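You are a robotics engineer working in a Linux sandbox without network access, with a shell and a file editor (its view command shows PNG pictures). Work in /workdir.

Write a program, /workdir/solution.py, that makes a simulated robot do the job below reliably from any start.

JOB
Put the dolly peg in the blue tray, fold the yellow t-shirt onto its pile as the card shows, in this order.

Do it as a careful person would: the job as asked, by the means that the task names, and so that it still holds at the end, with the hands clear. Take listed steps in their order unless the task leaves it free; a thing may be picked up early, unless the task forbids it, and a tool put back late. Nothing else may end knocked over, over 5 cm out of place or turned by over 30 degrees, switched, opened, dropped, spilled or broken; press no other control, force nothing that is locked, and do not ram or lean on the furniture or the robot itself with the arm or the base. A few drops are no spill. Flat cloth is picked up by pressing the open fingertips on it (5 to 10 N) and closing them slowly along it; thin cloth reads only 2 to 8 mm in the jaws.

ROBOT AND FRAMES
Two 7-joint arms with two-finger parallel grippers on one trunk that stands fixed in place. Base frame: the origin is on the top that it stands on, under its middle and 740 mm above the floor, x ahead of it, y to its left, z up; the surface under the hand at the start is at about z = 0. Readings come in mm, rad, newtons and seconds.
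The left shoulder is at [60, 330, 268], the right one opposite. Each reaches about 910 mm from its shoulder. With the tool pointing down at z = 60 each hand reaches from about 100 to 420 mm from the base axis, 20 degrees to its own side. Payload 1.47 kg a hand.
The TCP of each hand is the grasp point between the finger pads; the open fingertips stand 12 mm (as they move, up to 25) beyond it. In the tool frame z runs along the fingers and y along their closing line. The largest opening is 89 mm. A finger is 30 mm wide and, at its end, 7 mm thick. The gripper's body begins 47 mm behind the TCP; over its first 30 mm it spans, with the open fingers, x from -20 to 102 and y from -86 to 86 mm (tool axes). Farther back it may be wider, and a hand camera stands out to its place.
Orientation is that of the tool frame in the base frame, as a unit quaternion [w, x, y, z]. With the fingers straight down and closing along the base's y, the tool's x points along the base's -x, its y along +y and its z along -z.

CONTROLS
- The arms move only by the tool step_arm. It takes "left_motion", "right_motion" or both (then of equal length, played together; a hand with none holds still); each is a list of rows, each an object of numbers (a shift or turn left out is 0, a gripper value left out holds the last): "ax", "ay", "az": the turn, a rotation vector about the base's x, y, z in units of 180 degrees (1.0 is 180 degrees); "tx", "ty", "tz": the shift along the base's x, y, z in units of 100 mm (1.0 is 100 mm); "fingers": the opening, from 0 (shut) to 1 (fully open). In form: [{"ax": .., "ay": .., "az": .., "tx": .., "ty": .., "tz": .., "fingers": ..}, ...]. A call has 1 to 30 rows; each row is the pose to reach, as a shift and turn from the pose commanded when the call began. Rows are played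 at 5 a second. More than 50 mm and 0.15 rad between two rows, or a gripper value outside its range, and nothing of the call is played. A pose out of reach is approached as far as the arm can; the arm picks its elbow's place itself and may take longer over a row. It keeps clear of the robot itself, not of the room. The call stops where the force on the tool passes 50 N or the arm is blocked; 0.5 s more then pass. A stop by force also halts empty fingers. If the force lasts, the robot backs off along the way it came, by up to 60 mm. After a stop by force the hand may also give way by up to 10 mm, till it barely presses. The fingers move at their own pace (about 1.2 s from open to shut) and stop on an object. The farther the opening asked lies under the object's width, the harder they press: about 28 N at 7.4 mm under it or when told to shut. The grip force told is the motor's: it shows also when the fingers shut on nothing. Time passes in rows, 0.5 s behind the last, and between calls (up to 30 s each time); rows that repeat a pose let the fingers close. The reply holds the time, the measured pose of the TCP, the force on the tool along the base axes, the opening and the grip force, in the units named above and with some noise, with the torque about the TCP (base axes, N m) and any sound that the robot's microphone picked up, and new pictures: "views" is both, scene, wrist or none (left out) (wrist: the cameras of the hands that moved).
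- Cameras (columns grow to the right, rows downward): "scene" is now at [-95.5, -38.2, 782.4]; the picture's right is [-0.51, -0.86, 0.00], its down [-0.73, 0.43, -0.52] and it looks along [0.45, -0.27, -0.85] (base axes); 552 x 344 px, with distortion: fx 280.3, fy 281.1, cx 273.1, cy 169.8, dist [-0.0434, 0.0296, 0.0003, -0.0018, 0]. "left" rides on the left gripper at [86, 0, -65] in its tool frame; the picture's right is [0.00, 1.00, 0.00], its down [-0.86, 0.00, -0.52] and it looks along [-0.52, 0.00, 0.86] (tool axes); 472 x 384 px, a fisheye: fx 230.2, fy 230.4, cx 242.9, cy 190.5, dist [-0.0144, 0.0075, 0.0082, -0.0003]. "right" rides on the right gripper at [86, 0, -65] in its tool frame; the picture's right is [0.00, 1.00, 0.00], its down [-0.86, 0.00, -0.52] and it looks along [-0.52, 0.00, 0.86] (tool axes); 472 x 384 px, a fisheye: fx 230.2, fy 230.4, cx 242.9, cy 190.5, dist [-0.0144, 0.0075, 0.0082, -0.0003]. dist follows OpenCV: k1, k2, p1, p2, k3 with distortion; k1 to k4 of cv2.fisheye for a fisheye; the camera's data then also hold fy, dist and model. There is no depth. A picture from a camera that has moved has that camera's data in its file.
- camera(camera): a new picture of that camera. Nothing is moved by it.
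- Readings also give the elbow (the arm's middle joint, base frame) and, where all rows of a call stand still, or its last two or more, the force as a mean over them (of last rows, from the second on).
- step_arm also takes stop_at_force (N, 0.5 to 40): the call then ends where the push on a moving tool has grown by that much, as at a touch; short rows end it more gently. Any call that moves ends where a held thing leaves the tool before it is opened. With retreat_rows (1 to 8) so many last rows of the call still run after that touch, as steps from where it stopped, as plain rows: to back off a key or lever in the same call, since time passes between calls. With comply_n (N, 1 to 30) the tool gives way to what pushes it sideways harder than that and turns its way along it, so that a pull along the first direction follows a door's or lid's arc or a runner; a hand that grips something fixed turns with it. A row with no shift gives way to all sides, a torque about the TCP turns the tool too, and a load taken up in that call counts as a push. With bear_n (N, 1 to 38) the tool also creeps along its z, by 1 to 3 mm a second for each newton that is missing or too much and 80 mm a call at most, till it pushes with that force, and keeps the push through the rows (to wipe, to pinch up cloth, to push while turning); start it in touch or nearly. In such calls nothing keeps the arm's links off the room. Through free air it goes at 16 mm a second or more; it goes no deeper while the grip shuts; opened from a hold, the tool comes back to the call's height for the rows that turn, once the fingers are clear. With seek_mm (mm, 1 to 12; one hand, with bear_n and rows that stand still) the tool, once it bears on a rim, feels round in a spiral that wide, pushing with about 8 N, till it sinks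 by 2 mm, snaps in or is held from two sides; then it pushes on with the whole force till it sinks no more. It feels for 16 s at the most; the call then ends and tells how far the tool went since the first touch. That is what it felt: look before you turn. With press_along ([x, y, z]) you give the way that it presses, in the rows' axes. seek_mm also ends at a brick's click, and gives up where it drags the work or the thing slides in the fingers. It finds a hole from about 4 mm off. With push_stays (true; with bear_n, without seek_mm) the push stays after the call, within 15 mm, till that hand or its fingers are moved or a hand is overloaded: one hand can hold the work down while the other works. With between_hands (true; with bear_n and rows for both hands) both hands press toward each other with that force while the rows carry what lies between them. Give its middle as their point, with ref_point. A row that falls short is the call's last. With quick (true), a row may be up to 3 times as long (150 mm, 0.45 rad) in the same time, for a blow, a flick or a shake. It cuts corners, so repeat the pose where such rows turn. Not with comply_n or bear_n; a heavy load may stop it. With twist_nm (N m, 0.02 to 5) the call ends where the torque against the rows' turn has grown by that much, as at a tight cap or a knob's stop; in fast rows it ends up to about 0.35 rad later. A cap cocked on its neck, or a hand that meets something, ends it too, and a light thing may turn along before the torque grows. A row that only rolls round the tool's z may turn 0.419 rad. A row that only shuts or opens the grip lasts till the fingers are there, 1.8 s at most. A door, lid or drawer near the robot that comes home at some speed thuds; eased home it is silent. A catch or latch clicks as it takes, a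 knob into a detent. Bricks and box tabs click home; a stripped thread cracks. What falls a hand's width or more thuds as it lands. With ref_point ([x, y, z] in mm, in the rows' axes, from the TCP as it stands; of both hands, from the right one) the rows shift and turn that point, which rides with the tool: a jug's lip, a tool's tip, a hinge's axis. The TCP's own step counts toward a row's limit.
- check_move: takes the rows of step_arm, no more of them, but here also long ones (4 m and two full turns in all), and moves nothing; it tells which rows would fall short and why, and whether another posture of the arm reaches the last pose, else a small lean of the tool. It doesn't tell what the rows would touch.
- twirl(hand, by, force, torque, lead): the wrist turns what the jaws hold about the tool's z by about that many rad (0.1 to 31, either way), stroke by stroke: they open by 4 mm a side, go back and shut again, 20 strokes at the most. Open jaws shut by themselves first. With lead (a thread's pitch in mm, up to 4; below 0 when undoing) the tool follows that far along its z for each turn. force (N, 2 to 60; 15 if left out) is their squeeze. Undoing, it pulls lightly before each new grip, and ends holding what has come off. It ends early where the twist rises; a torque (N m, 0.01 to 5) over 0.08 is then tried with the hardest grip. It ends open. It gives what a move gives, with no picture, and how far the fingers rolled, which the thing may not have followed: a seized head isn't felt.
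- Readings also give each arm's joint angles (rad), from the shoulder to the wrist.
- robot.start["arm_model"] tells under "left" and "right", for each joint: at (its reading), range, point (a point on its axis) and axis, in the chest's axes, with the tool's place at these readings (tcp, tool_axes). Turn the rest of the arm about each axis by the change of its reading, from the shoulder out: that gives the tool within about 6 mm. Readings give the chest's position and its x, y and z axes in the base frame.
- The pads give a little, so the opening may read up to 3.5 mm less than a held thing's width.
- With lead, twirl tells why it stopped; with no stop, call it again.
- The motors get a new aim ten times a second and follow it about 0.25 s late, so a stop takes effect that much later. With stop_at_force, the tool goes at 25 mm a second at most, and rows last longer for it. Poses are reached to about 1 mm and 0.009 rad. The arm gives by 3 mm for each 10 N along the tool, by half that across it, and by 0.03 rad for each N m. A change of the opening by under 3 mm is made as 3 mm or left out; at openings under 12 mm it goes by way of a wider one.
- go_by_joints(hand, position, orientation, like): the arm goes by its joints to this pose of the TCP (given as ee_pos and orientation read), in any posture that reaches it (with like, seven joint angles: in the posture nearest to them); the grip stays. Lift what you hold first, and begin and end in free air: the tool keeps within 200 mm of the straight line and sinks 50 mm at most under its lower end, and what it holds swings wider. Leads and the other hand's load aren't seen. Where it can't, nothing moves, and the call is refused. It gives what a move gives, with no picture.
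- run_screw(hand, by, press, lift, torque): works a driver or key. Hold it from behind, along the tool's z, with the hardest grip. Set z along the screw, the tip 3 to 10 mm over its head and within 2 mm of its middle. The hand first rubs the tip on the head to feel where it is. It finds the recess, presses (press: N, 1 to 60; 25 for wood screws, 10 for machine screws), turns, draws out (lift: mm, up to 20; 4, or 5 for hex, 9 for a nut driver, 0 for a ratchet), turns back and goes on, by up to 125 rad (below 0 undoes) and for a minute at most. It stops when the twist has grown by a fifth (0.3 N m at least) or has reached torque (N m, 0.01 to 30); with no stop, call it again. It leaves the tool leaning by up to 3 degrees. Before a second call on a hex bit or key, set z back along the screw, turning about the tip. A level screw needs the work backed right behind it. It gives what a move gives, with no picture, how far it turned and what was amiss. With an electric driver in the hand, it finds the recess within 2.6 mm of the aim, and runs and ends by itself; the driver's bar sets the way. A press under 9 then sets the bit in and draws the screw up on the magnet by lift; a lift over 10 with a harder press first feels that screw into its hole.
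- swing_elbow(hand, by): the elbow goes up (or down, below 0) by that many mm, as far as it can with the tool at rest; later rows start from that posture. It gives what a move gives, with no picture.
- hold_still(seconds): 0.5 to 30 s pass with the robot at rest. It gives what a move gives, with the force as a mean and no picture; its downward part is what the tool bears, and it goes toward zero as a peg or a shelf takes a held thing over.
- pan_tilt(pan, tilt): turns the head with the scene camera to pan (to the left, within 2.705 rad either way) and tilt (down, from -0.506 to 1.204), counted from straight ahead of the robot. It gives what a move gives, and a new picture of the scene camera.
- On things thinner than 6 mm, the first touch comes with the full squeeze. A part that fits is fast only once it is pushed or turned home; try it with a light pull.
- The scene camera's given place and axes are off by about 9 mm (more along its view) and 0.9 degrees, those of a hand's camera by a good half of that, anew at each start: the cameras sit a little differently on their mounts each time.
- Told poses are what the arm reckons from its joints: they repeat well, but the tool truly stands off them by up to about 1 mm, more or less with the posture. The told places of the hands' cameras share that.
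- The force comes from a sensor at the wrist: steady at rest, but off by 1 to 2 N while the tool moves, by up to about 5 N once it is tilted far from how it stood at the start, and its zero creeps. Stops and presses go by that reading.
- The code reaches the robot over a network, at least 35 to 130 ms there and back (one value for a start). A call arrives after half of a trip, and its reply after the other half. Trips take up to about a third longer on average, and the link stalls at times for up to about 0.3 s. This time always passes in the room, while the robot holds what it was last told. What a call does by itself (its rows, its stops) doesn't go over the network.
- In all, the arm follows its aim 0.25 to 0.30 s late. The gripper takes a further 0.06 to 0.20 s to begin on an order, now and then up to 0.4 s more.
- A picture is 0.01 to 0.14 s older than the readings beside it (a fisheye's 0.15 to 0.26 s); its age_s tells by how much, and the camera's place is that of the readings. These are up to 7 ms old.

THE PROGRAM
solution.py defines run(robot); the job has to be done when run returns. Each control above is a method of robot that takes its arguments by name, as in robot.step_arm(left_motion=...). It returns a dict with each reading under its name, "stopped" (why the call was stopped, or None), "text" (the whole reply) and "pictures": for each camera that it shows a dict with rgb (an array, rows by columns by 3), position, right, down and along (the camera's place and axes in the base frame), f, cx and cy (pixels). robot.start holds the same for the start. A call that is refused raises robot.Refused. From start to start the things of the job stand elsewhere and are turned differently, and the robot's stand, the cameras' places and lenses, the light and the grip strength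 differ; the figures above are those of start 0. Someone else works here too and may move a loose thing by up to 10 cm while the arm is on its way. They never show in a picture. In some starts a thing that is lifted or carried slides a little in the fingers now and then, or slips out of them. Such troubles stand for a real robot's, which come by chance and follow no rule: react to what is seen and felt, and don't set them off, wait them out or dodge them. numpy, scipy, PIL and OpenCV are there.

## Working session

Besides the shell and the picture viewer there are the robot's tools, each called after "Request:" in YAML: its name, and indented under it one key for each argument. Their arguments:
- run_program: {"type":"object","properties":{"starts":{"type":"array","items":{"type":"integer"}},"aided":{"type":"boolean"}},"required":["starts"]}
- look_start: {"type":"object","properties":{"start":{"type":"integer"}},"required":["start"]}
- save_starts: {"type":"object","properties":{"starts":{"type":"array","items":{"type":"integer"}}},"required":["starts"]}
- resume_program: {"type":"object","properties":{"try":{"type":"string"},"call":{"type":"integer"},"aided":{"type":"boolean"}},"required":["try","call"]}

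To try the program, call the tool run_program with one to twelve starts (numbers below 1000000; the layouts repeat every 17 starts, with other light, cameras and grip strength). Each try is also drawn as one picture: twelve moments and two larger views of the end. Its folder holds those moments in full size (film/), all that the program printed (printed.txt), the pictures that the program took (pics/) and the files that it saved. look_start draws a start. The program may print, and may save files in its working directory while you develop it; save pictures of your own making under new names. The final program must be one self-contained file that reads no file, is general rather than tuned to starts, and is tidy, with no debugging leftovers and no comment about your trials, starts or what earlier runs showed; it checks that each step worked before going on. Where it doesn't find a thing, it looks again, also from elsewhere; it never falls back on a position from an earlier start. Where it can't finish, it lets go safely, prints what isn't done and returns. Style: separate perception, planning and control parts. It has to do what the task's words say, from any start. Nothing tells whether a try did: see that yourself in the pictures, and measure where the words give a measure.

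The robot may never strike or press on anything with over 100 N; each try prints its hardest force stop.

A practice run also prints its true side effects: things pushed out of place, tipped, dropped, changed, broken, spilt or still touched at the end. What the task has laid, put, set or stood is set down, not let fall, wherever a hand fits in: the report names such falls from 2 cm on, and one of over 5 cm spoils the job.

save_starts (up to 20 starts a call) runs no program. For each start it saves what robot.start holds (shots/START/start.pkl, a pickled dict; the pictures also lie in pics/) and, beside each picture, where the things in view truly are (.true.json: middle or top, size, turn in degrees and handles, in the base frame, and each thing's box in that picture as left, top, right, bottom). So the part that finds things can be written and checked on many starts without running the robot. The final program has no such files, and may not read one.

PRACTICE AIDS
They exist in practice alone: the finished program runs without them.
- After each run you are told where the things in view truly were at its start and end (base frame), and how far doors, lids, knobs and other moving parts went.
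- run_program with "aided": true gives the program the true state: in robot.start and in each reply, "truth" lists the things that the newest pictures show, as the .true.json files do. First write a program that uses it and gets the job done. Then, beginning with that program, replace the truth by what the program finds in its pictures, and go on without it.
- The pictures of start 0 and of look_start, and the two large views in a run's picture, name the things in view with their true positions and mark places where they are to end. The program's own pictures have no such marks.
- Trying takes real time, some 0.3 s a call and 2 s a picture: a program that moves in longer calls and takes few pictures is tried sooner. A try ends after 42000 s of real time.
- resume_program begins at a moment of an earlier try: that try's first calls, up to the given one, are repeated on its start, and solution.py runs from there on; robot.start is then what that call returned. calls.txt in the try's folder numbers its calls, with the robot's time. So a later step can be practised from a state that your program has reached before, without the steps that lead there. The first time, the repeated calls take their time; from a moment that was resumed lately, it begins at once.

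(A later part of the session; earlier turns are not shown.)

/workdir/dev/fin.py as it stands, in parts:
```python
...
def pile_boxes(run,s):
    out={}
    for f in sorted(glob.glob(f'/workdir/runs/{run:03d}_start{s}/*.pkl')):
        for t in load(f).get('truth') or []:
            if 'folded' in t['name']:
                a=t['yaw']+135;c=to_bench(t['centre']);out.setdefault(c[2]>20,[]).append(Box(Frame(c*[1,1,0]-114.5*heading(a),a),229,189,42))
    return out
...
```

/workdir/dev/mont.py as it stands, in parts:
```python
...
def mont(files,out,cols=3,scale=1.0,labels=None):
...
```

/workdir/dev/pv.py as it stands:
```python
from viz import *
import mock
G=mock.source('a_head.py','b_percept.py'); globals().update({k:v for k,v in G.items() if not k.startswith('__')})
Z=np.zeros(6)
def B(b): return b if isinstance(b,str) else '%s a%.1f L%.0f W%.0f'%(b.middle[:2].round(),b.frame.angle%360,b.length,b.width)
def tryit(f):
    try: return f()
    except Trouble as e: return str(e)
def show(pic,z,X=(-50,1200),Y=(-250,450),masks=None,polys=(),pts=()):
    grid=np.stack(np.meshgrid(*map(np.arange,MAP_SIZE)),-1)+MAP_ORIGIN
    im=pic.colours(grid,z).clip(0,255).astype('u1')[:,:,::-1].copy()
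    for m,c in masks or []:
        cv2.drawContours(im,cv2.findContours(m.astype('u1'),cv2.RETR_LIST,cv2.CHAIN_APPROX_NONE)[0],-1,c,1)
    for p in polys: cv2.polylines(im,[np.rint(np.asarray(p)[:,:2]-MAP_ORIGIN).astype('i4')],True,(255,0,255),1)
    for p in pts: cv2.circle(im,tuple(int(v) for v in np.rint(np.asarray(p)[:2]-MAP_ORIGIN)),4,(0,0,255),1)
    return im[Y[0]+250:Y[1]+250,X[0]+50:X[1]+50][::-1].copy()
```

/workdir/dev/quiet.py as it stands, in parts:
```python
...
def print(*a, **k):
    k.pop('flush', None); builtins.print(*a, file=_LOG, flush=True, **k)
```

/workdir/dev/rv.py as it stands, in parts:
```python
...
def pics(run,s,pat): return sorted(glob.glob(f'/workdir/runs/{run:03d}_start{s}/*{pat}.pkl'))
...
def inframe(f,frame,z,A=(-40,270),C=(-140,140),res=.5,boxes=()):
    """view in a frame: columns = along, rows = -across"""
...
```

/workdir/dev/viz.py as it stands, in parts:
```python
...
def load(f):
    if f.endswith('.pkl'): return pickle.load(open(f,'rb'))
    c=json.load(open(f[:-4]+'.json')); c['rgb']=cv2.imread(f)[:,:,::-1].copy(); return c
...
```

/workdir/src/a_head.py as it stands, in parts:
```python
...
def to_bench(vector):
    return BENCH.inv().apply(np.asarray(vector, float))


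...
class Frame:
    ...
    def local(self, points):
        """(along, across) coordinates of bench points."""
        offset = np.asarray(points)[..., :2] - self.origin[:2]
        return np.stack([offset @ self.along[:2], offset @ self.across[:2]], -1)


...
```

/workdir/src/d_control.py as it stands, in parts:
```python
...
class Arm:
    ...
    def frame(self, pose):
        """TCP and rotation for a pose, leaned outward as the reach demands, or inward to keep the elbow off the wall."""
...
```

```bash
cd /workdir/dev; cat t10.py; echo ------; cat t9b.py; echo -----; cat t11.py; echo ------; cat mv.py; echo -----; cat mj.py; echo ----; cat sm.py; cat p20.py; ls /workdir/runs/020_start4
```

```text
from rv import *
from t9 import aim, shirt
import fin
run=int(sys.argv[1]);ims=[];lab=[]
def near(f,z=12):
    c=shirt(f); return cv2.resize(top(f,z,(int(c[0])-150,int(c[0])+150),(int(c[1])-150,int(c[1])+150)),(300,300))
for s in map(int,sys.argv[2:]):
    ims+=[near(pics(run,s,'_flip')[-1]),near(pics(run,s,'_stack')[-2]),cv2.resize(fin.final(run,s),(332,300))[:,10:310]];lab+=[str(s),'','']
mont(ims,'m1.png',6,1,lab)
------
from rv import *
from t9 import aim, shirt
run=int(sys.argv[1]);ims=[];lab=[]
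for s in map(int,sys.argv[2:]):
    fs=pics(run,s,'_stack_*')
    for f in [f for f in fs if 'left' in f][-5:-1]: ims.append(aim(f,shirt(f)+20*UP,px=250));lab.append(str(s))
    for f in [f for f in fs if 'right' in f][-5:-1]: ims.append(cv2.resize(raw(f)[:344,64:408],(250,250)));lab.append('')
mont(ims,'m1.png',8,1,lab)
-----
from rv import *
import fin
run=int(sys.argv[1]);ims=[];lab=[]
for s in map(int,sys.argv[2:]):
    b=fin.pile_boxes(run,s)[True][0]
    fs=pics(run,s,'_stack_right')
    print(s,'pile',round(b.frame.angle%360))
    for f in fs[-3:]:
        c=load(f);t=[t for t in c['truth'] if t['name']=='yellow t-shirt'][0]
        tcp,rot=tool_frame(c['reading'],'right');tip=tcp+rot.apply([0,0,24]);z=rot.apply([0,0,1])
        print('    tip',b.frame.local(tip).round(),round(tip[2]),'lean al/ac',np.degrees([z@b.frame.along,z@b.frame.across]).round(),'pts',b.frame.local(to_bench(t['own_corners']+[t['neck']])).round().astype(int).tolist(),'mid',b.frame.local(to_bench(t['centre'])).round(),t['top_z'])
    ims+=[inframe(f,b.frame,62,A=(-40,270),C=(-140,140),res=1,boxes=[(b,(255,255,255))]) for f in fs[-2:]];lab+=[str(s),'']
mont(ims,'m1.png',6,1,lab)
------
import mj,numpy as np,sys
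src=open(sys.argv[1]).read(); exec(src[src.index('\n')+1:src.index('_run0')])
for n,v in VAR.items():
    m=mj.trial(n,v)
    print(n,*['%s: '%t+' '.join('%s=%.0f'%x for x in m.stats[t].items() if x[0] in('gap','col','card','llim','rlim','llean','rlean','err'))+' |' for t in sys.argv[2:] if t in m.stats],end='\n')
-----
"""whole job on the kinematic mock, with stubbed perception"""
import sys,json,pickle,mock,numpy as np
from viz import truth
PILES={1:(925,106,256),4:(922,201,271),5:(931,156,287),10:(965,109,236),14:(963,144,260),16:(966,174,268)}
def trial(n,var={},stub=None):
    G=mock.source('a_head.py','b_percept.py','c_plan.py','d_control.py','e_job.py')
    for k,x in var.items(): setattr(G['P'],k,x)
    Box,Frame,heading,tb=G['Box'],G['Frame'],G['heading'],G['to_bench']
    def box(c,a,L,W,top): return Box(Frame(np.array([c[0],c[1],0.])-L/2*heading(a),a),L,W,top)
    tr={t['name']:t for t in truth(n)[::-1]}
    p=[t for t in truth(n) if 'folded' in t['name'] and t['centre'][2]>20]
    pl=(*tb(p[0]['centre'])[:2],p[0]['yaw']+135) if p else PILES[n]
    pile=box(pl,pl[2],218,179,42); tray=box(tb(tr['blue tray']['centre']),tr['blue tray']['yaw']+135,150,100,30)
    peg=[box(tb(tr['dolly peg']['centre']),tr['dolly peg']['yaw']+45,100,16,16)]
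    cx=450 if n in(0,7,8,12,13) else 500
    m=mock.Mock(G,n); m.camera=lambda camera: dict(m.read(),pictures={camera:None})
    G.update(Picture=lambda *a:None,TopView=lambda *a:None,spread_outline=lambda v:None,centre_of=lambda o:np.array([cx,85.,0]),fit_mount=lambda p:np.zeros(6),
      find_tray=lambda p:tray,find_peg=lambda p,z=8:peg[0] if z!=12 else box(tray.middle,tray.frame.angle,100,16,20),find_printed=lambda *a:(pile,pile.middle),height_of=lambda *a:42,
      find_shirt=lambda p,h:G['Shirt'](Frame(np.array([cx,315.,0]),-90),447,332,423),
      find_half_folded=lambda p,e,pl:G['HalfFolded'](Frame(e.frame.point(0,-90),e.frame.angle),e.frame.point(0,166),e.frame.point(346,253)),
      find_folded=lambda p,e,pl:e,find_packet=lambda p,e,pl:G['Packet'](e.frame,e.length,e.width,e.top,(-e.width/2,e.width/2)))
    J=G['Job']; J.holds_peg=lambda s:True
    if stub: stub(G,m)
    for nm in('calibrate','stow_peg','find_pile','turn_over','fold_side','fold_hem','flip','stack'):
        def wrap(f,nm=nm):
            def g(s,*a):
                old=m.tag;m.tag=nm;r=f(s,*a);m.tag=old;return r
            return g
        setattr(J,nm,wrap(getattr(J,nm)))
    G['run'](m); return m
if __name__=='__main__':
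    ms=[(n,trial(n)) for n in map(int,sys.argv[1:])]
    for tag in ms[0][1].stats:
        print('%-10s'%tag,' '.join('%s=%.0f(%d)'%(k,*min((m.stats[tag][k],n) for n,m in ms if tag in m.stats)) for k in ms[0][1].stats[tag]))
----
"""one-line summaries of a run"""
import sys,re,glob
r=int(sys.argv[1])
for d in sorted(glob.glob(f'/workdir/runs/{r:03d}_start*'),key=lambda d:int(d.split('start')[-1])):
    try: L=open(d+'/log.txt').read().split('\n')
    except: continue
    print(d.split('_')[-1],L[0][8:] if L[0].startswith('variant') else '')
    out=[];prev=0;mx=0
    for i,l in enumerate(L):
        m=re.search(r'real=(\d+)',l)
        if m: mx=max(mx,int(m[1])-prev);prev=int(m[1])
        if l.startswith('== ') and l.split()[1] in('turn_over','fold_side','fold_hem','flip','stack'): out.append('|'+l.split()[1][-4:])
        if l.startswith('  bear') and not L[i+1].startswith('  bear'):
            w=re.findall(r' w([\d.]+)',l); out.append('p'+'/'.join(x for x in w if float(x)<13))
        if 'HELD' in l: out.append('H'+'/'.join(re.findall(r': ([\d.]+)',l)))
        if re.match(r'\s+find_(half_)?folded',l): out.append(re.sub(r' mid \[.*?\]| top\d+|Box|Half|F','',l.split('->')[-1].strip()))
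        if 'FAILED' in l: out.append(l.strip()[:70])
    tops=re.findall(r'top ([\d.]+)\n','\n'.join(L)+'\n')
    print('   ',' '.join(out),'top',tops[-1:] ,'real',prev,'max',mx)
from ed import *
import re
def rd(f): return open('/workdir/src/'+f).read()
def wr(f,s): open('/workdir/src/'+f,'w').write(s)
def rep(f,a,b):
    s=rd(f); assert s.count(a)==1,(f,a,s.count(a)); wr(f,s.replace(a,b))
def cut(f,a,b,new):
    s=rd(f); i=s.index(a); j=s.index(b,i) if b else len(s); wr(f,s[:i]+new+s[j:])
if __name__=='__main__':
  rep('a_head.py','from scipy.ndimage','from scipy.interpolate import CubicHermiteSpline\nfrom scipy.ndimage')
  cut('b_percept.py','def find_peg','def spread_outline','''def find_peg(picture, z=8.0):
    """The patch of bare wood that has the shape of a dolly peg and lies on the bench, in the tray or on cloth."""
    view = TopView(picture, z)
    dyed = view.yellowness > (0.82 * np.median(view.yellowness[view.yellow]) if view.yellow.sum() > 5000 else 0.36)
    pegs = []
    for outline in view.outlines(opened(closed((view.warmth > 0.12) & ~opened(dyed, 3), 2), 3), 700):
        around = outline + 10 * normals_of(outline)
        peg = enclosing_box(outline, z + 8 + 4 * (view.at(view.cloth, around).mean() > 0.3))
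        if (85 < peg.length < 115 and 9 < peg.width < 34 and area(outline) > 0.6 * peg.length * peg.width
                and np.median(view.warmth[view.region(outline)]) > 0.19 and view.at(view.cool | view.cloth, around).mean() > 0.8):
            pegs.append(peg)
    if not pegs:
        raise NotSeen('the dolly peg is not in view')
    return min(pegs, key=lambda peg: abs(peg.length - 100) + abs(peg.width - 16))


''')
  rep('c_plan.py','.max() + 24), 0, 0]','.max() + 46), 0, 0]')
  cut('c_plan.py','    side, sa,','\n\n@dataclass','''    sa, sg, so, sz, sl, ss, st, sw = 0.5, 42, 30, 20, 15, 36, 4.0, 36
    sp, sh, sc, sx = 10, 85, -35, 0
    cf, ce = 0.7, 0
    fg, fi, fz, fs, fw, fp, fscoop, fd, fb = 38, 24, 22, 34, 36, 15, False, 0, 0
''')
  rep('c_plan.py','13, 38, 0, 50, 22','13, 38, 0, 43, 22')
  cut('c_plan.py','def sweep_off','def plan_turn_over','''def sweep_off(pose, forward, gap=16, length=45, lead=4):
    """Opens a little and slides on, so that the pinched edge drops flat behind the fingers."""
    steps = ((0.25 * lead, 0), (0.5 * lead, 0), (lead, 0), (max(0.35 * length, lead + 4), 0), (0.7 * length, 0), (length, 2),
             (length + 3, 25), (0.5 * length, 80))
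    return [pose.moved(forward * ahead + UP * up, gap=gap) for ahead, up in steps]


''')
  cut('c_plan.py','def plan_stack',None,'''def plan_flip_goal(packet, pile):
    """Where the packet is laid collar side up: within reach of both hands, with one side toward the pile."""
    last = nearest_turn(pile.frame.angle + 90, 0)
    first = float(np.clip(last, -30, -20))
    middle = pile.middle + (FLIP_STATION - pile.middle[0]) * np.array([1, math.tan(math.radians((first + last) / 2)), 0])
    middle[1] = np.clip(middle[1], 140, 200)
    return Box(Frame(middle - packet.length / 2 * heading(first + 270), first + 270), packet.length, packet.width, packet.top)


def plan_flip(packet, goal, shoulders):
    """Lifts the packet by the corners of its folded edge, turns it as it hangs and lays it down on its other face."""
    frame, last = packet.frame, Frame(goal.frame.origin, goal.frame.angle - 180)
    hanging = packet.length - P.fg / 2 + 4

    def both(way):
        return {hand: [corner_pose(axes, packet.width / 2 - P.fi, shoulders, hand, *place) for axes, *place in way] for hand in HANDS}

    gap = P.fg + 6
    grips = {hand: replace(path[0], gap=gap, brink=-frame.along if P.fscoop else None)
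             for hand, path in both([(frame, gap / 2 - 6, 6, P.fb)]).items()}
    run_up = hanging + 85 + P.fd
    midway = Frame((frame.point(90) + last.point(-run_up)) / 2, (frame.angle + last.angle) / 2)
    lift = both([(frame, 45, 90), (frame, 75, 165), (frame, 90, hanging + 12)])
    turn = both([(midway, 0, hanging + 15), (last, -run_up, hanging + 12)])
    lay = both([(last, -short, height, -P.fp * part) for short, height, part in
                ((run_up - 45, hanging - 35, 0), (160, 115, 0.3), (90, 62, 0.7), (45, P.fz + 10, 1), (20, P.fz, 1))])
    release = {hand: sweep_off(path[-1], last.along, P.fs, P.fw, 10) for hand, path in lay.items()}
    return Stroke(grips, [lift, turn, lay], release, dict.fromkeys(HANDS, 3.0), frame.along)


def plan_stack(packet, pile):
    """Takes the packet by the middle of one side, trails it along the bench and draws it steeply up onto the pile.

    It follows the hand like a trailer, so the way is planned for a point behind the hand.
    """
    first, last = (nearest_turn(box.frame.angle + 90, 0) for box in (packet, pile))
    station, behind = P.sa * packet.length, 60
    grip = scoop(packet.frame.point(station, packet.sides[1]), heading(first), P.sg, first + 270)
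    near = Frame(pile.frame.point(station + (pile.length - packet.length) / 2 + P.sx, -packet.width / 2), last)
    hanging = packet.width - P.sg / 2 - 6

    def pose(tip, angle, lean=P.sp):
        return Pose(tip, angle + 270, -lean * heading(angle))

    ends = [grip.tip * [1, 1, 0] - behind * heading(first), near.point(-5 - behind)]
    span = np.linalg.norm(ends[1] - ends[0])
    axle = CubicHermiteSpline([0, 1], ends, [span * heading(first), span * heading(last)])
    trail = []
    for part, height in ((0.1, 55), (0.3, P.sh), (0.5, P.sh + 8), (0.75, (P.sh + hanging + P.sc) / 2), (1, hanging + P.sc)):
        angle = bearing(axle(part, 1))
        trail.append(pose(axle(part) + behind * heading(angle) + height * UP, angle))
    climb = [pose(near.point(45, 0, pile.top + hanging - 32 + P.sc), last), pose(near.point(100, 0, pile.top + hanging - 66 + 0.7 * P.sc), last)]
    lay = [pose(near.point(138, 0, pile.top + 52), last, P.sl), pose(near.point(packet.width - P.so, 0, pile.top + P.sz), last, P.sl)]
    legs = [{'right': leg} for leg in (trail, climb, lay)]
    return Stroke({'right': grip}, legs, {'right': sweep_off(lay[-1], near.along, P.ss, P.sw, 12)}, {'right': P.st}, -heading(first))
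''')
  rep('c_plan.py','ROLL_MARGIN = 17 ','FLIP_STATION = 565     # the farthest place along the bench where both hands can lay the packet\nROLL_MARGIN = 17 ')
  rep('d_control.py','CALL_ROWS = 13','CALL_ROWS = 9')
  cut('d_control.py','    def _follow','    def lower','''    def _spaced(self, ways, step):
        """Tracks from where the hands are through their lists of (tcp, rotation, gap), with rows close enough to be played."""
        frames = {hand: [tool_frame(self.reading, hand), *way] for hand, way in ways.items()}
        tracks = {hand: [] for hand in ways}
        for leg in range(len(next(iter(ways.values())))):
            changes = {hand: (frame[leg + 1][0] - frame[leg][0], (frame[leg + 1][1] * frame[leg][1].inv()).as_rotvec())
                       for hand, frame in frames.items()}
            rows = max(math.ceil(max(np.linalg.norm(shift) / step, np.linalg.norm(turn) / 0.13, 1) - 0.05)
                       for shift, turn in changes.values())
            for hand, (shift, turn) in changes.items():
                tcp, rotation = frames[hand][leg][:2]
                tracks[hand] += [(tcp + shift * part, Rotation.from_rotvec(turn * part) * rotation, ways[hand][leg][2])
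                                 for part in np.arange(1, rows + 1) / rows]
        return tracks

    def _follow(self, ways, step=40.0):
        """Plays long ways in several calls, and goes on from where a call ends early."""
        early = 0
        while all(ways.values()):
            tracks = self._spaced(ways, step)
            count = len(next(iter(tracks.values())))
            part = {hand: track[:math.ceil(count / math.ceil(count / CALL_ROWS))] for hand, track in tracks.items()}
            self._play(part)
            misses = np.max([[np.linalg.norm(row[0] - tool_frame(self.reading, hand)[0]) for row in track]
                             for hand, track in part.items()], axis=0)
            done = len(misses) if misses[-1] < 10 else int(np.argmin(misses)) + (misses.min() < 4)
            early += misses[-1] >= 10
            if early > 3:
                raise Trouble('a hand could not follow its way')
            ways = {hand: track[done:] for hand, track in tracks.items()}

    def move(self, paths, step=40.0):
        """Takes the hands together through their lists of poses, `step` mm to a row at most."""
        self._follow({hand: [(*self.arms[hand].frame(pose), pose.gap) for pose in path] for hand, path in paths.items()}, step)

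''')
  rep('d_control.py','        self.poses = {}\n','')
  rep('d_control.py','        self.poses[hand] = pose\n','')
  rep('e_job.py','    def stack(self','''    def flip(self, expected):
        packet = self.search_around(lambda picture: find_packet(picture, expected, self.pile), expected.middle, expected.frame.angle + 270, 170)
        goal = plan_flip_goal(packet, self.pile)
        self.perform(plan_flip(packet, goal, self.shoulders))
        return goal

    def stack(self''')
  rep('e_job.py','''expected.middle, expected.frame.angle + 270, 170)
        self.perform(plan_stack''','''expected.middle, expected.frame.angle, 170)
        self.perform(plan_stack''')
  rep('e_job.py','self.stack(self.fold_hem(self.fold_side(self.turn_over())))','self.stack(self.flip(self.fold_hem(self.fold_side(self.turn_over()))))')
01_calibrate.pkl
02_calibrate.pkl
03_calibrate.pkl
04_calibrate.pkl
05_calibrate.pkl
06_stow_peg.pkl
07_stow_peg.pkl
08_stow_peg.pkl
09_stow_peg.pkl
10_stow_peg.pkl
11_stow_peg.pkl
12_stow_peg.pkl
13_stow_peg.pkl
14_turn_over.pkl
15_fold_side.pkl
16_fold_hem.pkl
17_flip.pkl
18_flip_right.pkl
19_flip_left.pkl
20_flip_right.pkl
21_flip_left.pkl
22_flip_right.pkl
23_flip_left.pkl
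24_flip_right.pkl
25_flip_left.pkl
26_flip_right.pkl
27_flip_left.pkl
28_flip_right.pkl
29_flip_left.pkl
30_stack.pkl
31_stack.pkl
32_stack.pkl
33_stack.pkl
34_stack_right.pkl
35_stack_left.pkl
36_stack_right.pkl
37_stack_left.pkl
38_stack_right.pkl
39_stack_left.pkl
40_stack_right.pkl
41_stack_left.pkl
42_stack_right.pkl
43_stack_left.pkl
44_stack_right.pkl
45_stack_left.pkl
46_stack.pkl
calls.txt
film
film.png
log.txt
pics
printed.txt
solution.py
```

```bash
cd /workdir/dev; cat rv.py; cat fin.py; sed -n '/== stack/,$p' ../runs/020_start4/log.txt | cut -c1-220; nproc; free -g
```

```text
from pv import *
def pics(run,s,pat): return sorted(glob.glob(f'/workdir/runs/{run:03d}_start{s}/*{pat}.pkl'))
def P_(f):
    c=load(f); return Picture(c,c['mount'] if c['mount'] is not None else Z)
def grid(im,X,Y,step=50):
    o=im.copy()
    for x in range(-500,1500,step): cv2.line(o,(x-X[0],0),(x-X[0],o.shape[0]),(255,255,255),1)
    for y in range(-500,1500,step): cv2.line(o,(0,Y[1]-1-y),(o.shape[1],Y[1]-1-y),(255,255,255),1)
    return cv2.addWeighted(im,.88,o,.12,0)
def top(f,z=4,X=(230,800),Y=(-50,400),**k): return grid(show(P_(f),z,X,Y,**k),X,Y)
def raw(f): return load(f)['rgb'][:,:,::-1].copy()
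def inframe(f,frame,z,A=(-40,270),C=(-140,140),res=.5,boxes=()):
    """view in a frame: columns = along, rows = -across"""
    a,c=np.meshgrid(np.arange(*A,res),np.arange(C[1],C[0],-res))
    pts=frame.origin[:2]+a[...,None]*frame.along[:2]+c[...,None]*frame.across[:2]
    im=P_(f).colours(pts,z).clip(0,255).astype('u1')[:,:,::-1].copy()
    for b,col in boxes:
        l=frame.local(b.corners); cv2.polylines(im,[np.rint(np.c_[(l[:,0]-A[0])/res,(C[1]-l[:,1])/res]).astype('i4')],True,col,1)
    return im
"""end states in the frame of the true top shirt of the pile"""
from rv import *
import re
def pile_boxes(run,s):
    out={}
    for f in sorted(glob.glob(f'/workdir/runs/{run:03d}_start{s}/*.pkl')):
        for t in load(f).get('truth') or []:
            if 'folded' in t['name']:
                a=t['yaw']+135;c=to_bench(t['centre']);out.setdefault(c[2]>20,[]).append(Box(Frame(c*[1,1,0]-114.5*heading(a),a),229,189,42))
    return out
def final(run,s,k=-1,z=55,res=.8):
    pb=pile_boxes(run,s);b=pb[True][-1]
    f=pics(run,s,'_stack')[k]
    t=[t for t in load(f)['truth'] if t['name']=='yellow t-shirt'][0]
    print(s,'pile moved',b.frame.local(pb[True][0].middle).round()-[114.5,0],round(b.frame.angle-pb[True][0].frame.angle),'pts',b.frame.local(to_bench(t['own_corners']+[t['neck']])).round().astype(int).tolist(),'top',t['top_z'],'mid',b.frame.local(to_bench(t['centre'])).round())
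    return inframe(f,b.frame,z,A=(-40,270),C=(-140,140),res=res,boxes=[(b,(255,255,255)),(pb[False][-1],(255,100,0))])
if __name__=='__main__':
    run=int(sys.argv[1]);ss=list(map(int,sys.argv[2:]))
    mont([final(run,s) for s in ss],'m1.png',min(5,len(ss)),1,list(map(str,ss)))
== stack Box(F(603,304 a250.0) mid [565. 200.] L222 W184 top14)
  jump #136 t=218.5 real=5863 l [340 420 119] F[0 0 0] w88.3 q7=1.22 eY323 | r [675 151 280] F[0 0 0] w33.6 q7=-0.87 eY-126
  step #137 t=220.1 real=5868 l [340 420 119] F[0 0 0] w88.3 q7=1.22 eY323 | r [675 151 280] F[0 0 0] w88.3 q7=-0.87 eY-126
    pic 30_stack #139
      truth [[621, 120, 2], [486, 163, 8], [622, 183, 9], [513, 197, 26], [541, 107, 2]] top 42.0
    find_printed -> Box(F(922,312 a-90.3) mid [921. 204.] L215 W187 top35) [914.8 275.8   0. ]
  jump #140 t=223.5 real=5880 l [340 420 119] F[0 0 0] w88.3 q7=1.22 eY323 | r [815 293 277] F[0 0 0] w88.3 q7=0.27 eY-64
    pic 31_stack #142
      truth [[621, 120, 2], [486, 163, 8], [622, 183, 9], [513, 197, 26], [541, 107, 2]] top 42.0
  jump #143 t=225.8 real=5889 l [340 420 119] F[0 0 0] w88.3 q7=1.22 eY323 | r [883 181 277] F[0 0 0] w88.3 q7=-0.01 eY-102
    pic 32_stack #145
      truth [[621, 120, 2], [486, 163, 8], [622, 183, 9], [513, 197, 26], [541, 107, 2]] top 42.0
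    find_printed -> Box(F(923,319 a-88.7) mid [926. 208.] L222 W178 top35) [916.3 277.6   0. ]
    find_printed -> Box(F(925,311 a-89.1) mid [926. 202.] L217 W178 top35) [915.4 277.    0. ]
    height_of -> 34.70168850841172
    find_printed -> Box(F(925,312 a-89.2) mid [926. 202.] L219 W180 top32) [915.6 277.5   0. ]
  jump #146 t=228.9 real=5901 l [340 420 119] F[0 0 1] w88.3 q7=1.22 eY323 | r [566 205 170] F[0 0 0] w88.3 q7=-0.28 eY-125
    pic 33_stack #148
      truth [[621, 120, 2], [486, 163, 8], [622, 183, 9], [513, 197, 26], [541, 107, 2]] top 42.0
    find_packet -> Box(F(605,327 a257.0) mid [578. 213.] L234 W192 top14) sides [-96.  97.]
  jump #149 t=231.5 real=5912 l [340 420 119] F[0 0 0] w88.3 q7=1.22 eY323 | r [658 195 115] F[0 0 0] w88.3 q7=-0.56 eY-85
  step #150 t=232.7 real=5943 l [340 420 119] F[0 0 1] w88.3 q7=1.22 eY323 | r [659 195   9] F[0 0 3] w42.4 q7=-0.56 eY-54
    pic 34_stack_right #151
      truth [[623, 120, 2], [486, 163, 8], [623, 183, 5], [514, 197, 26], [542, 107, 2]] top 42.0
    pic 35_stack_left #152
      truth [[623, 120, 2], [486, 163, 8], [623, 183, 5], [514, 197, 26], [542, 107, 2]] top 42.0
  bear #153 t=234.3 real=6027 l [340 420 119] F[0 0 1] w88.3 q7=1.22 eY323 | r [659 195   8] F[-2 -1  8] w42.9 q7=-0.57 eY-53
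       torque l [-3. -0.  8.] tilt -0.1 z 119.2 r [22. -4. -5.] tilt -0.1 z 7.8
  bear #154 t=235.1 real=6069 l [340 420 119] F[0 0 0] w88.3 q7=1.22 eY323 | r [659 196   5] F[0 0 7] w42.9 q7=-0.69 eY-57
       torque l [-4. -2.  7.] tilt -0.1 z 119.1 r [20. -3. -0.] tilt -8.3 z 4.6
  bear #155 t=235.9 real=6109 l [340 420 119] F[0 0 0] w88.3 q7=1.22 eY323 | r [659 196   4] F[-1  0  7] w42.9 q7=-0.70 eY-57
       torque l [-4. -3.  7.] tilt -0.1 z 119.1 r [22. -4. -2.] tilt -9.0 z 4.1
  bear #156 t=237.2 real=6214 l [340 420 119] F[0 0 0] w88.3 q7=1.22 eY323 | r [659 197   5] F[-1  1  9] w30.4 q7=-0.74 eY-59
       torque l [-4. -1.  7.] tilt -0.1 z 119.2 r [ 19. -10.  -1.] tilt -11.6 z 5.0
  bear #157 t=238.6 real=6346 l [340 420 119] F[0 0 0] w88.3 q7=1.22 eY323 | r [658 197   5] F[-2  2 10] w21.1 q7=-0.77 eY-59
       torque l [-2. -2.  7.] tilt -0.1 z 119.2 r [ 16. -11.   2.] tilt -15.4 z 5.3
  bear #158 t=239.9 real=6468 l [340 420 119] F[0 0 0] w88.3 q7=1.22 eY323 | r [658 197   6] F[0 1 7] w13.1 q7=-0.81 eY-61
       torque l [-2. -3.  7.] tilt -0.1 z 119.1 r [16. -8.  1.] tilt -19.9 z 5.6
  bear #159 t=241.2 real=6616 l [340 420 119] F[0 0 0] w88.3 q7=1.22 eY323 | r [658 198   7] F[ 0  2 10] w7.7 q7=-0.81 eY-61
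       torque l [-2. -4.  7.] tilt -0.1 z 119.2 r [20.  5. -3.] tilt -20.1 z 6.7
  step #160 t=242.4 real=6719 l [340 420 119] F[0 0 0] w88.3 q7=1.22 eY323 | r [658 191  23] F[0 0 0] w6.7 q7=-0.56 eY-61
    pic 36_stack_right #161
      truth [[639, 113, 13], [500, 163, 6], [640, 176, 8], [531, 196, 23], [560, 102, 2]] top 55.0
    pic 37_stack_left #162
      truth [[639, 113, 13], [500, 163, 6], [640, 176, 8], [531, 196, 23], [560, 102, 2]] top 56.0
    HELD stack {'right': 6.7}
  step #163 t=245.0 real=6860 l [340 420 119] F[0 0 0] w88.3 q7=1.22 eY323 | r [826 201 134] F[ 0  0 -1] w6.7 q7=-1.01 eY-50
    pic 38_stack_right #164
      truth [[853, 138, 110], [759, 138, 5], [825, 185, 99], [777, 185, 23], [813, 95, 47]] top 156.0
    pic 39_stack_left #165
      truth [[854, 139, 110], [759, 138, 5], [825, 185, 99], [777, 185, 23], [815, 97, 46]] top 157.0
  step #166 t=246.5 real=6962 l [340 420 119] F[0 0 0] w88.3 q7=1.22 eY323 | r [929 203 122] F[0 0 0] w6.7 q7=-1.12 eY-60
    pic 40_stack_right #167
      truth [[945, 134, 89], [809, 139, 13], [917, 187, 88], [820, 194, 44], [873, 103, 45]] top 151.0
    pic 41_stack_left #168
      truth [[945, 134, 88], [809, 139, 13], [917, 187, 87], [818, 194, 44], [873, 103, 45]] top 150.0
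  step #169 t=247.9 real=7065 l [340 420 119] F[0 0 0] w88.3 q7=1.22 eY323 | r [994 204  71] F[0 0 1] w6.7 q7=-1.24 eY-68
    pic 42_stack_right #170
      truth [[998, 129, 43], [839, 141, 47], [975, 189, 46], [870, 197, 56], [917, 97, 43]] top 110.0
    pic 43_stack_left #171
      truth [[997, 129, 43], [839, 141, 47], [975, 189, 46], [870, 197, 56], [917, 97, 43]] top 108.0
  step #172 t=250.6 real=7234 l [340 420 119] F[0 0 0] w88.3 q7=1.22 eY323 | r [1008  203  142] F[0 0 0] w35.5 q7=-1.24 eY-74
    pic 44_stack_right #173
      truth [[1003, 129, 43], [841, 140, 48], [978, 189, 47], [877, 195, 56], [934, 97, 43]] top 87.0
    pic 45_stack_left #174
      truth [[1003, 129, 43], [841, 140, 48], [978, 189, 47], [877, 195, 56], [934, 97, 43]] top 87.0
  jump #175 t=252.9 real=7243 l [340 420 119] F[0 0 0] w88.3 q7=1.22 eY323 | r [887 179 278] F[ 0 -1  0] w35.5 q7=-0.01 eY-101
  step #176 t=254.5 real=7247 l [340 420 119] F[0 0 0] w88.3 q7=1.22 eY323 | r [888 179 277] F[0 0 0] w88.8 q7=-0.01 eY-100
    pic 46_stack #178
      truth [[1003, 129, 43], [841, 140, 48], [978, 189, 47], [877, 195, 56], [934, 97, 43]] top 87.0
    find_printed -> Box(F(939,325 a-94.7) mid [929. 206.] L237 W203 top55) [938.6 263.3   0. ]
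2
               total        used        free      shared  buff/cache   available
Mem:               3           0           3           0           0           3
Swap:              0           0           0
```

```bash
cd /workdir/dev; cat > t11.py <<'EOF'
from rv import *
import fin
run=int(sys.argv[1]);ims=[];lab=[]
for s in map(int,sys.argv[2:]):
    b=fin.pile_boxes(run,s)[True][0]
    fs=pics(run,s,'_stack_right')
    print(s,'pile',round(b.frame.angle%360))
    for f in fs[-4:]:
        c=load(f);t=[t for t in c['truth'] if t['name']=='yellow t-shirt'][0]
        w=to_bench(t['own_corners']+[t['neck']])
        print('    pts',np.c_[b.frame.local(w),w[:,2]].round().astype(int).tolist(),'mid',b.frame.local(to_bench(t['centre'])).round(),t['top_z'])
    ims+=[inframe(f,b.frame,62,A=(-40,270),C=(-140,140),res=1,boxes=[(b,(255,255,255))]) for f in fs[-2:]+pics(run,s,'_stack')[-1:]];lab+=[str(s),'','']
mont(ims,'m1.png',6,1,lab)
EOF
PYTHONPATH=.:$PYTHONPATH python3 t11.py 20 0 1 2 13 4 5 6 12 10
```

```text
0 pile 243
    pts [[186, -66, 92], [202, -144, 5], [123, -102, 115], [128, -150, 17], [218, -103, 47]] mid [ 104. -121.] 155.0
    pts [[188, 23, 74], [195, -100, 31], [119, 2, 102], [119, -103, 50], [212, -45, 48]] mid [ 99. -49.] 146.0
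    pts [[200, 65, 43], [193, -62, 46], [118, 63, 50], [116, -56, 56], [218, -6, 43]] mid [98.  3.] 101.0
    pts [[200, 69, 43], [193, -62, 46], [117, 64, 51], [116, -56, 56], [217, -3, 43]] mid [96.  6.] 79.0
1 pile 257
    pts [[186, -104, 101], [181, -168, 9], [145, -108, 103], [147, -136, 24], [223, -108, 82]] mid [ 104. -117.] 171.0
    pts [[182, -13, 82], [183, -129, 11], [142, -16, 88], [145, -93, 52], [211, -20, 53]] mid [101. -50.] 156.0
    pts [[181, 38, 45], [181, -104, 48], [145, 36, 49], [141, -48, 52], [221, 12, 47]] mid [100.   1.] 105.0
    pts [[181, 39, 45], [181, -104, 48], [146, 35, 50], [141, -48, 51], [221, 14, 46]] mid [99.  5.] 82.0
2 pile 265
    pts [[180, -101, 87], [195, -164, 4], [151, -109, 88], [160, -151, 25], [219, -111, 46]] mid [ 105. -129.] 151.0
    pts [[179, -11, 77], [190, -100, 17], [150, -18, 82], [158, -94, 52], [217, -39, 44]] mid [104. -53.] 138.0
    pts [[178, 40, 51], [188, -77, 45], [149, 40, 55], [153, -41, 53], [220, -2, 47]] mid [100.   0.] 94.0
    pts [[178, 47, 53], [188, -77, 45], [149, 40, 53], [154, -40, 53], [220, 6, 47]] mid [100.   4.] 78.0
13 pile 238
    pts [[190, -71, 109], [197, -170, 4], [135, -104, 83], [159, -141, 18], [224, -119, 51]] mid [ 108. -129.] 154.0
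    pts [[187, 25, 88], [191, -114, 13], [132, -18, 79], [151, -95, 51], [217, -47, 46]] mid [104. -56.] 141.0
    pts [[192, 89, 43], [185, -86, 46], [129, 41, 48], [145, -41, 53], [218, -6, 43]] mid [100.   0.] 106.0
    pts [[196, 88, 43], [185, -86, 46], [130, 41, 47], [146, -41, 53], [217, -6, 43]] mid [99.  4.] 79.0
4 pile 270
    pts [[178, -72, 110], [178, -167, 5], [131, -100, 99], [131, -148, 23], [221, -112, 47]] mid [ 100. -121.] 156.0
    pts [[182, 19, 89], [177, -117, 13], [129, -8, 88], [122, -106, 44], [213, -52, 45]] mid [ 97. -54.] 151.0
    pts [[187, 72, 43], [175, -86, 47], [127, 49, 46], [119, -56, 56], [219, -8, 43]] mid [95.  0.] 110.0
    pts [[187, 78, 43], [176, -84, 48], [127, 52, 47], [121, -49, 56], [219, 8, 43]] mid [93.  8.] 87.0
5 pile 287
    pts [[197, -97, 91], [183, -181, 6], [117, -106, 87], [167, -162, 25], [223, -135, 54]] mid [ 104. -130.] 145.0
    pts [[197, 3, 79], [194, -104, 18], [118, -11, 82], [172, -98, 50], [226, -41, 48]] mid [109. -55.] 133.0
    pts [[195, 63, 43], [199, -70, 46], [118, 52, 49], [172, -40, 54], [228, 4, 43]] mid [108.  -0.] 87.0
    pts [[195, 71, 43], [200, -68, 47], [118, 54, 51], [173, -32, 53], [227, 18, 43]] mid [107.   7.] 78.0
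6 pile 298
    pts [[188, -89, 121], [192, -181, 4], [151, -110, 110], [141, -141, 31], [212, -103, 78]] mid [ 104. -119.] 175.0
    pts [[195, 1, 107], [206, -118, 11], [153, -10, 94], [147, -88, 54], [213, -21, 65]] mid [108. -49.] 157.0
    pts [[196, 65, 47], [203, -91, 47], [154, 50, 47], [144, -37, 52], [223, 22, 43]] mid [107.   5.] 92.0
    pts [[198, 76, 51], [202, -89, 49], [155, 53, 47], [143, -30, 52], [224, 36, 43]] mid [107.  15.] 91.0
12 pile 282
    pts [[175, -63, 96], [166, -213, 6], [142, -123, 53], [171, -159, 16], [193, -163, 30]] mid [  99. -142.] 145.0
    pts [[175, 35, 82], [184, -140, 4], [145, -51, 62], [176, -97, 45], [208, -76, 43]] mid [106. -70.] 135.0
    pts [[187, 91, 43], [180, -101, 34], [142, 14, 46], [171, -37, 48], [214, -28, 43]] mid [103.  -5.] 87.0
    pts [[188, 93, 43], [181, -104, 36], [143, 14, 47], [171, -35, 48], [213, -7, 43]] mid [103.   1.] 86.0
10 pile 238
    pts [[161, -65, 69], [177, -181, 6], [141, -109, 84], [149, -129, 23], [198, -95, 43]] mid [  97. -123.] 171.0
    pts [[168, 6, 51], [164, -140, 7], [137, -28, 80], [143, -90, 53], [201, -59, 48]] mid [ 94. -54.] 163.0
    pts [[184, 42, 45], [166, -101, 42], [134, 30, 47], [140, -36, 54], [207, -10, 49]] mid [93.  3.] 108.0
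    pts [[185, 43, 46], [166, -101, 43], [135, 30, 48], [140, -36, 53], [207, -6, 43]] mid [91.  6.] 79.0
```

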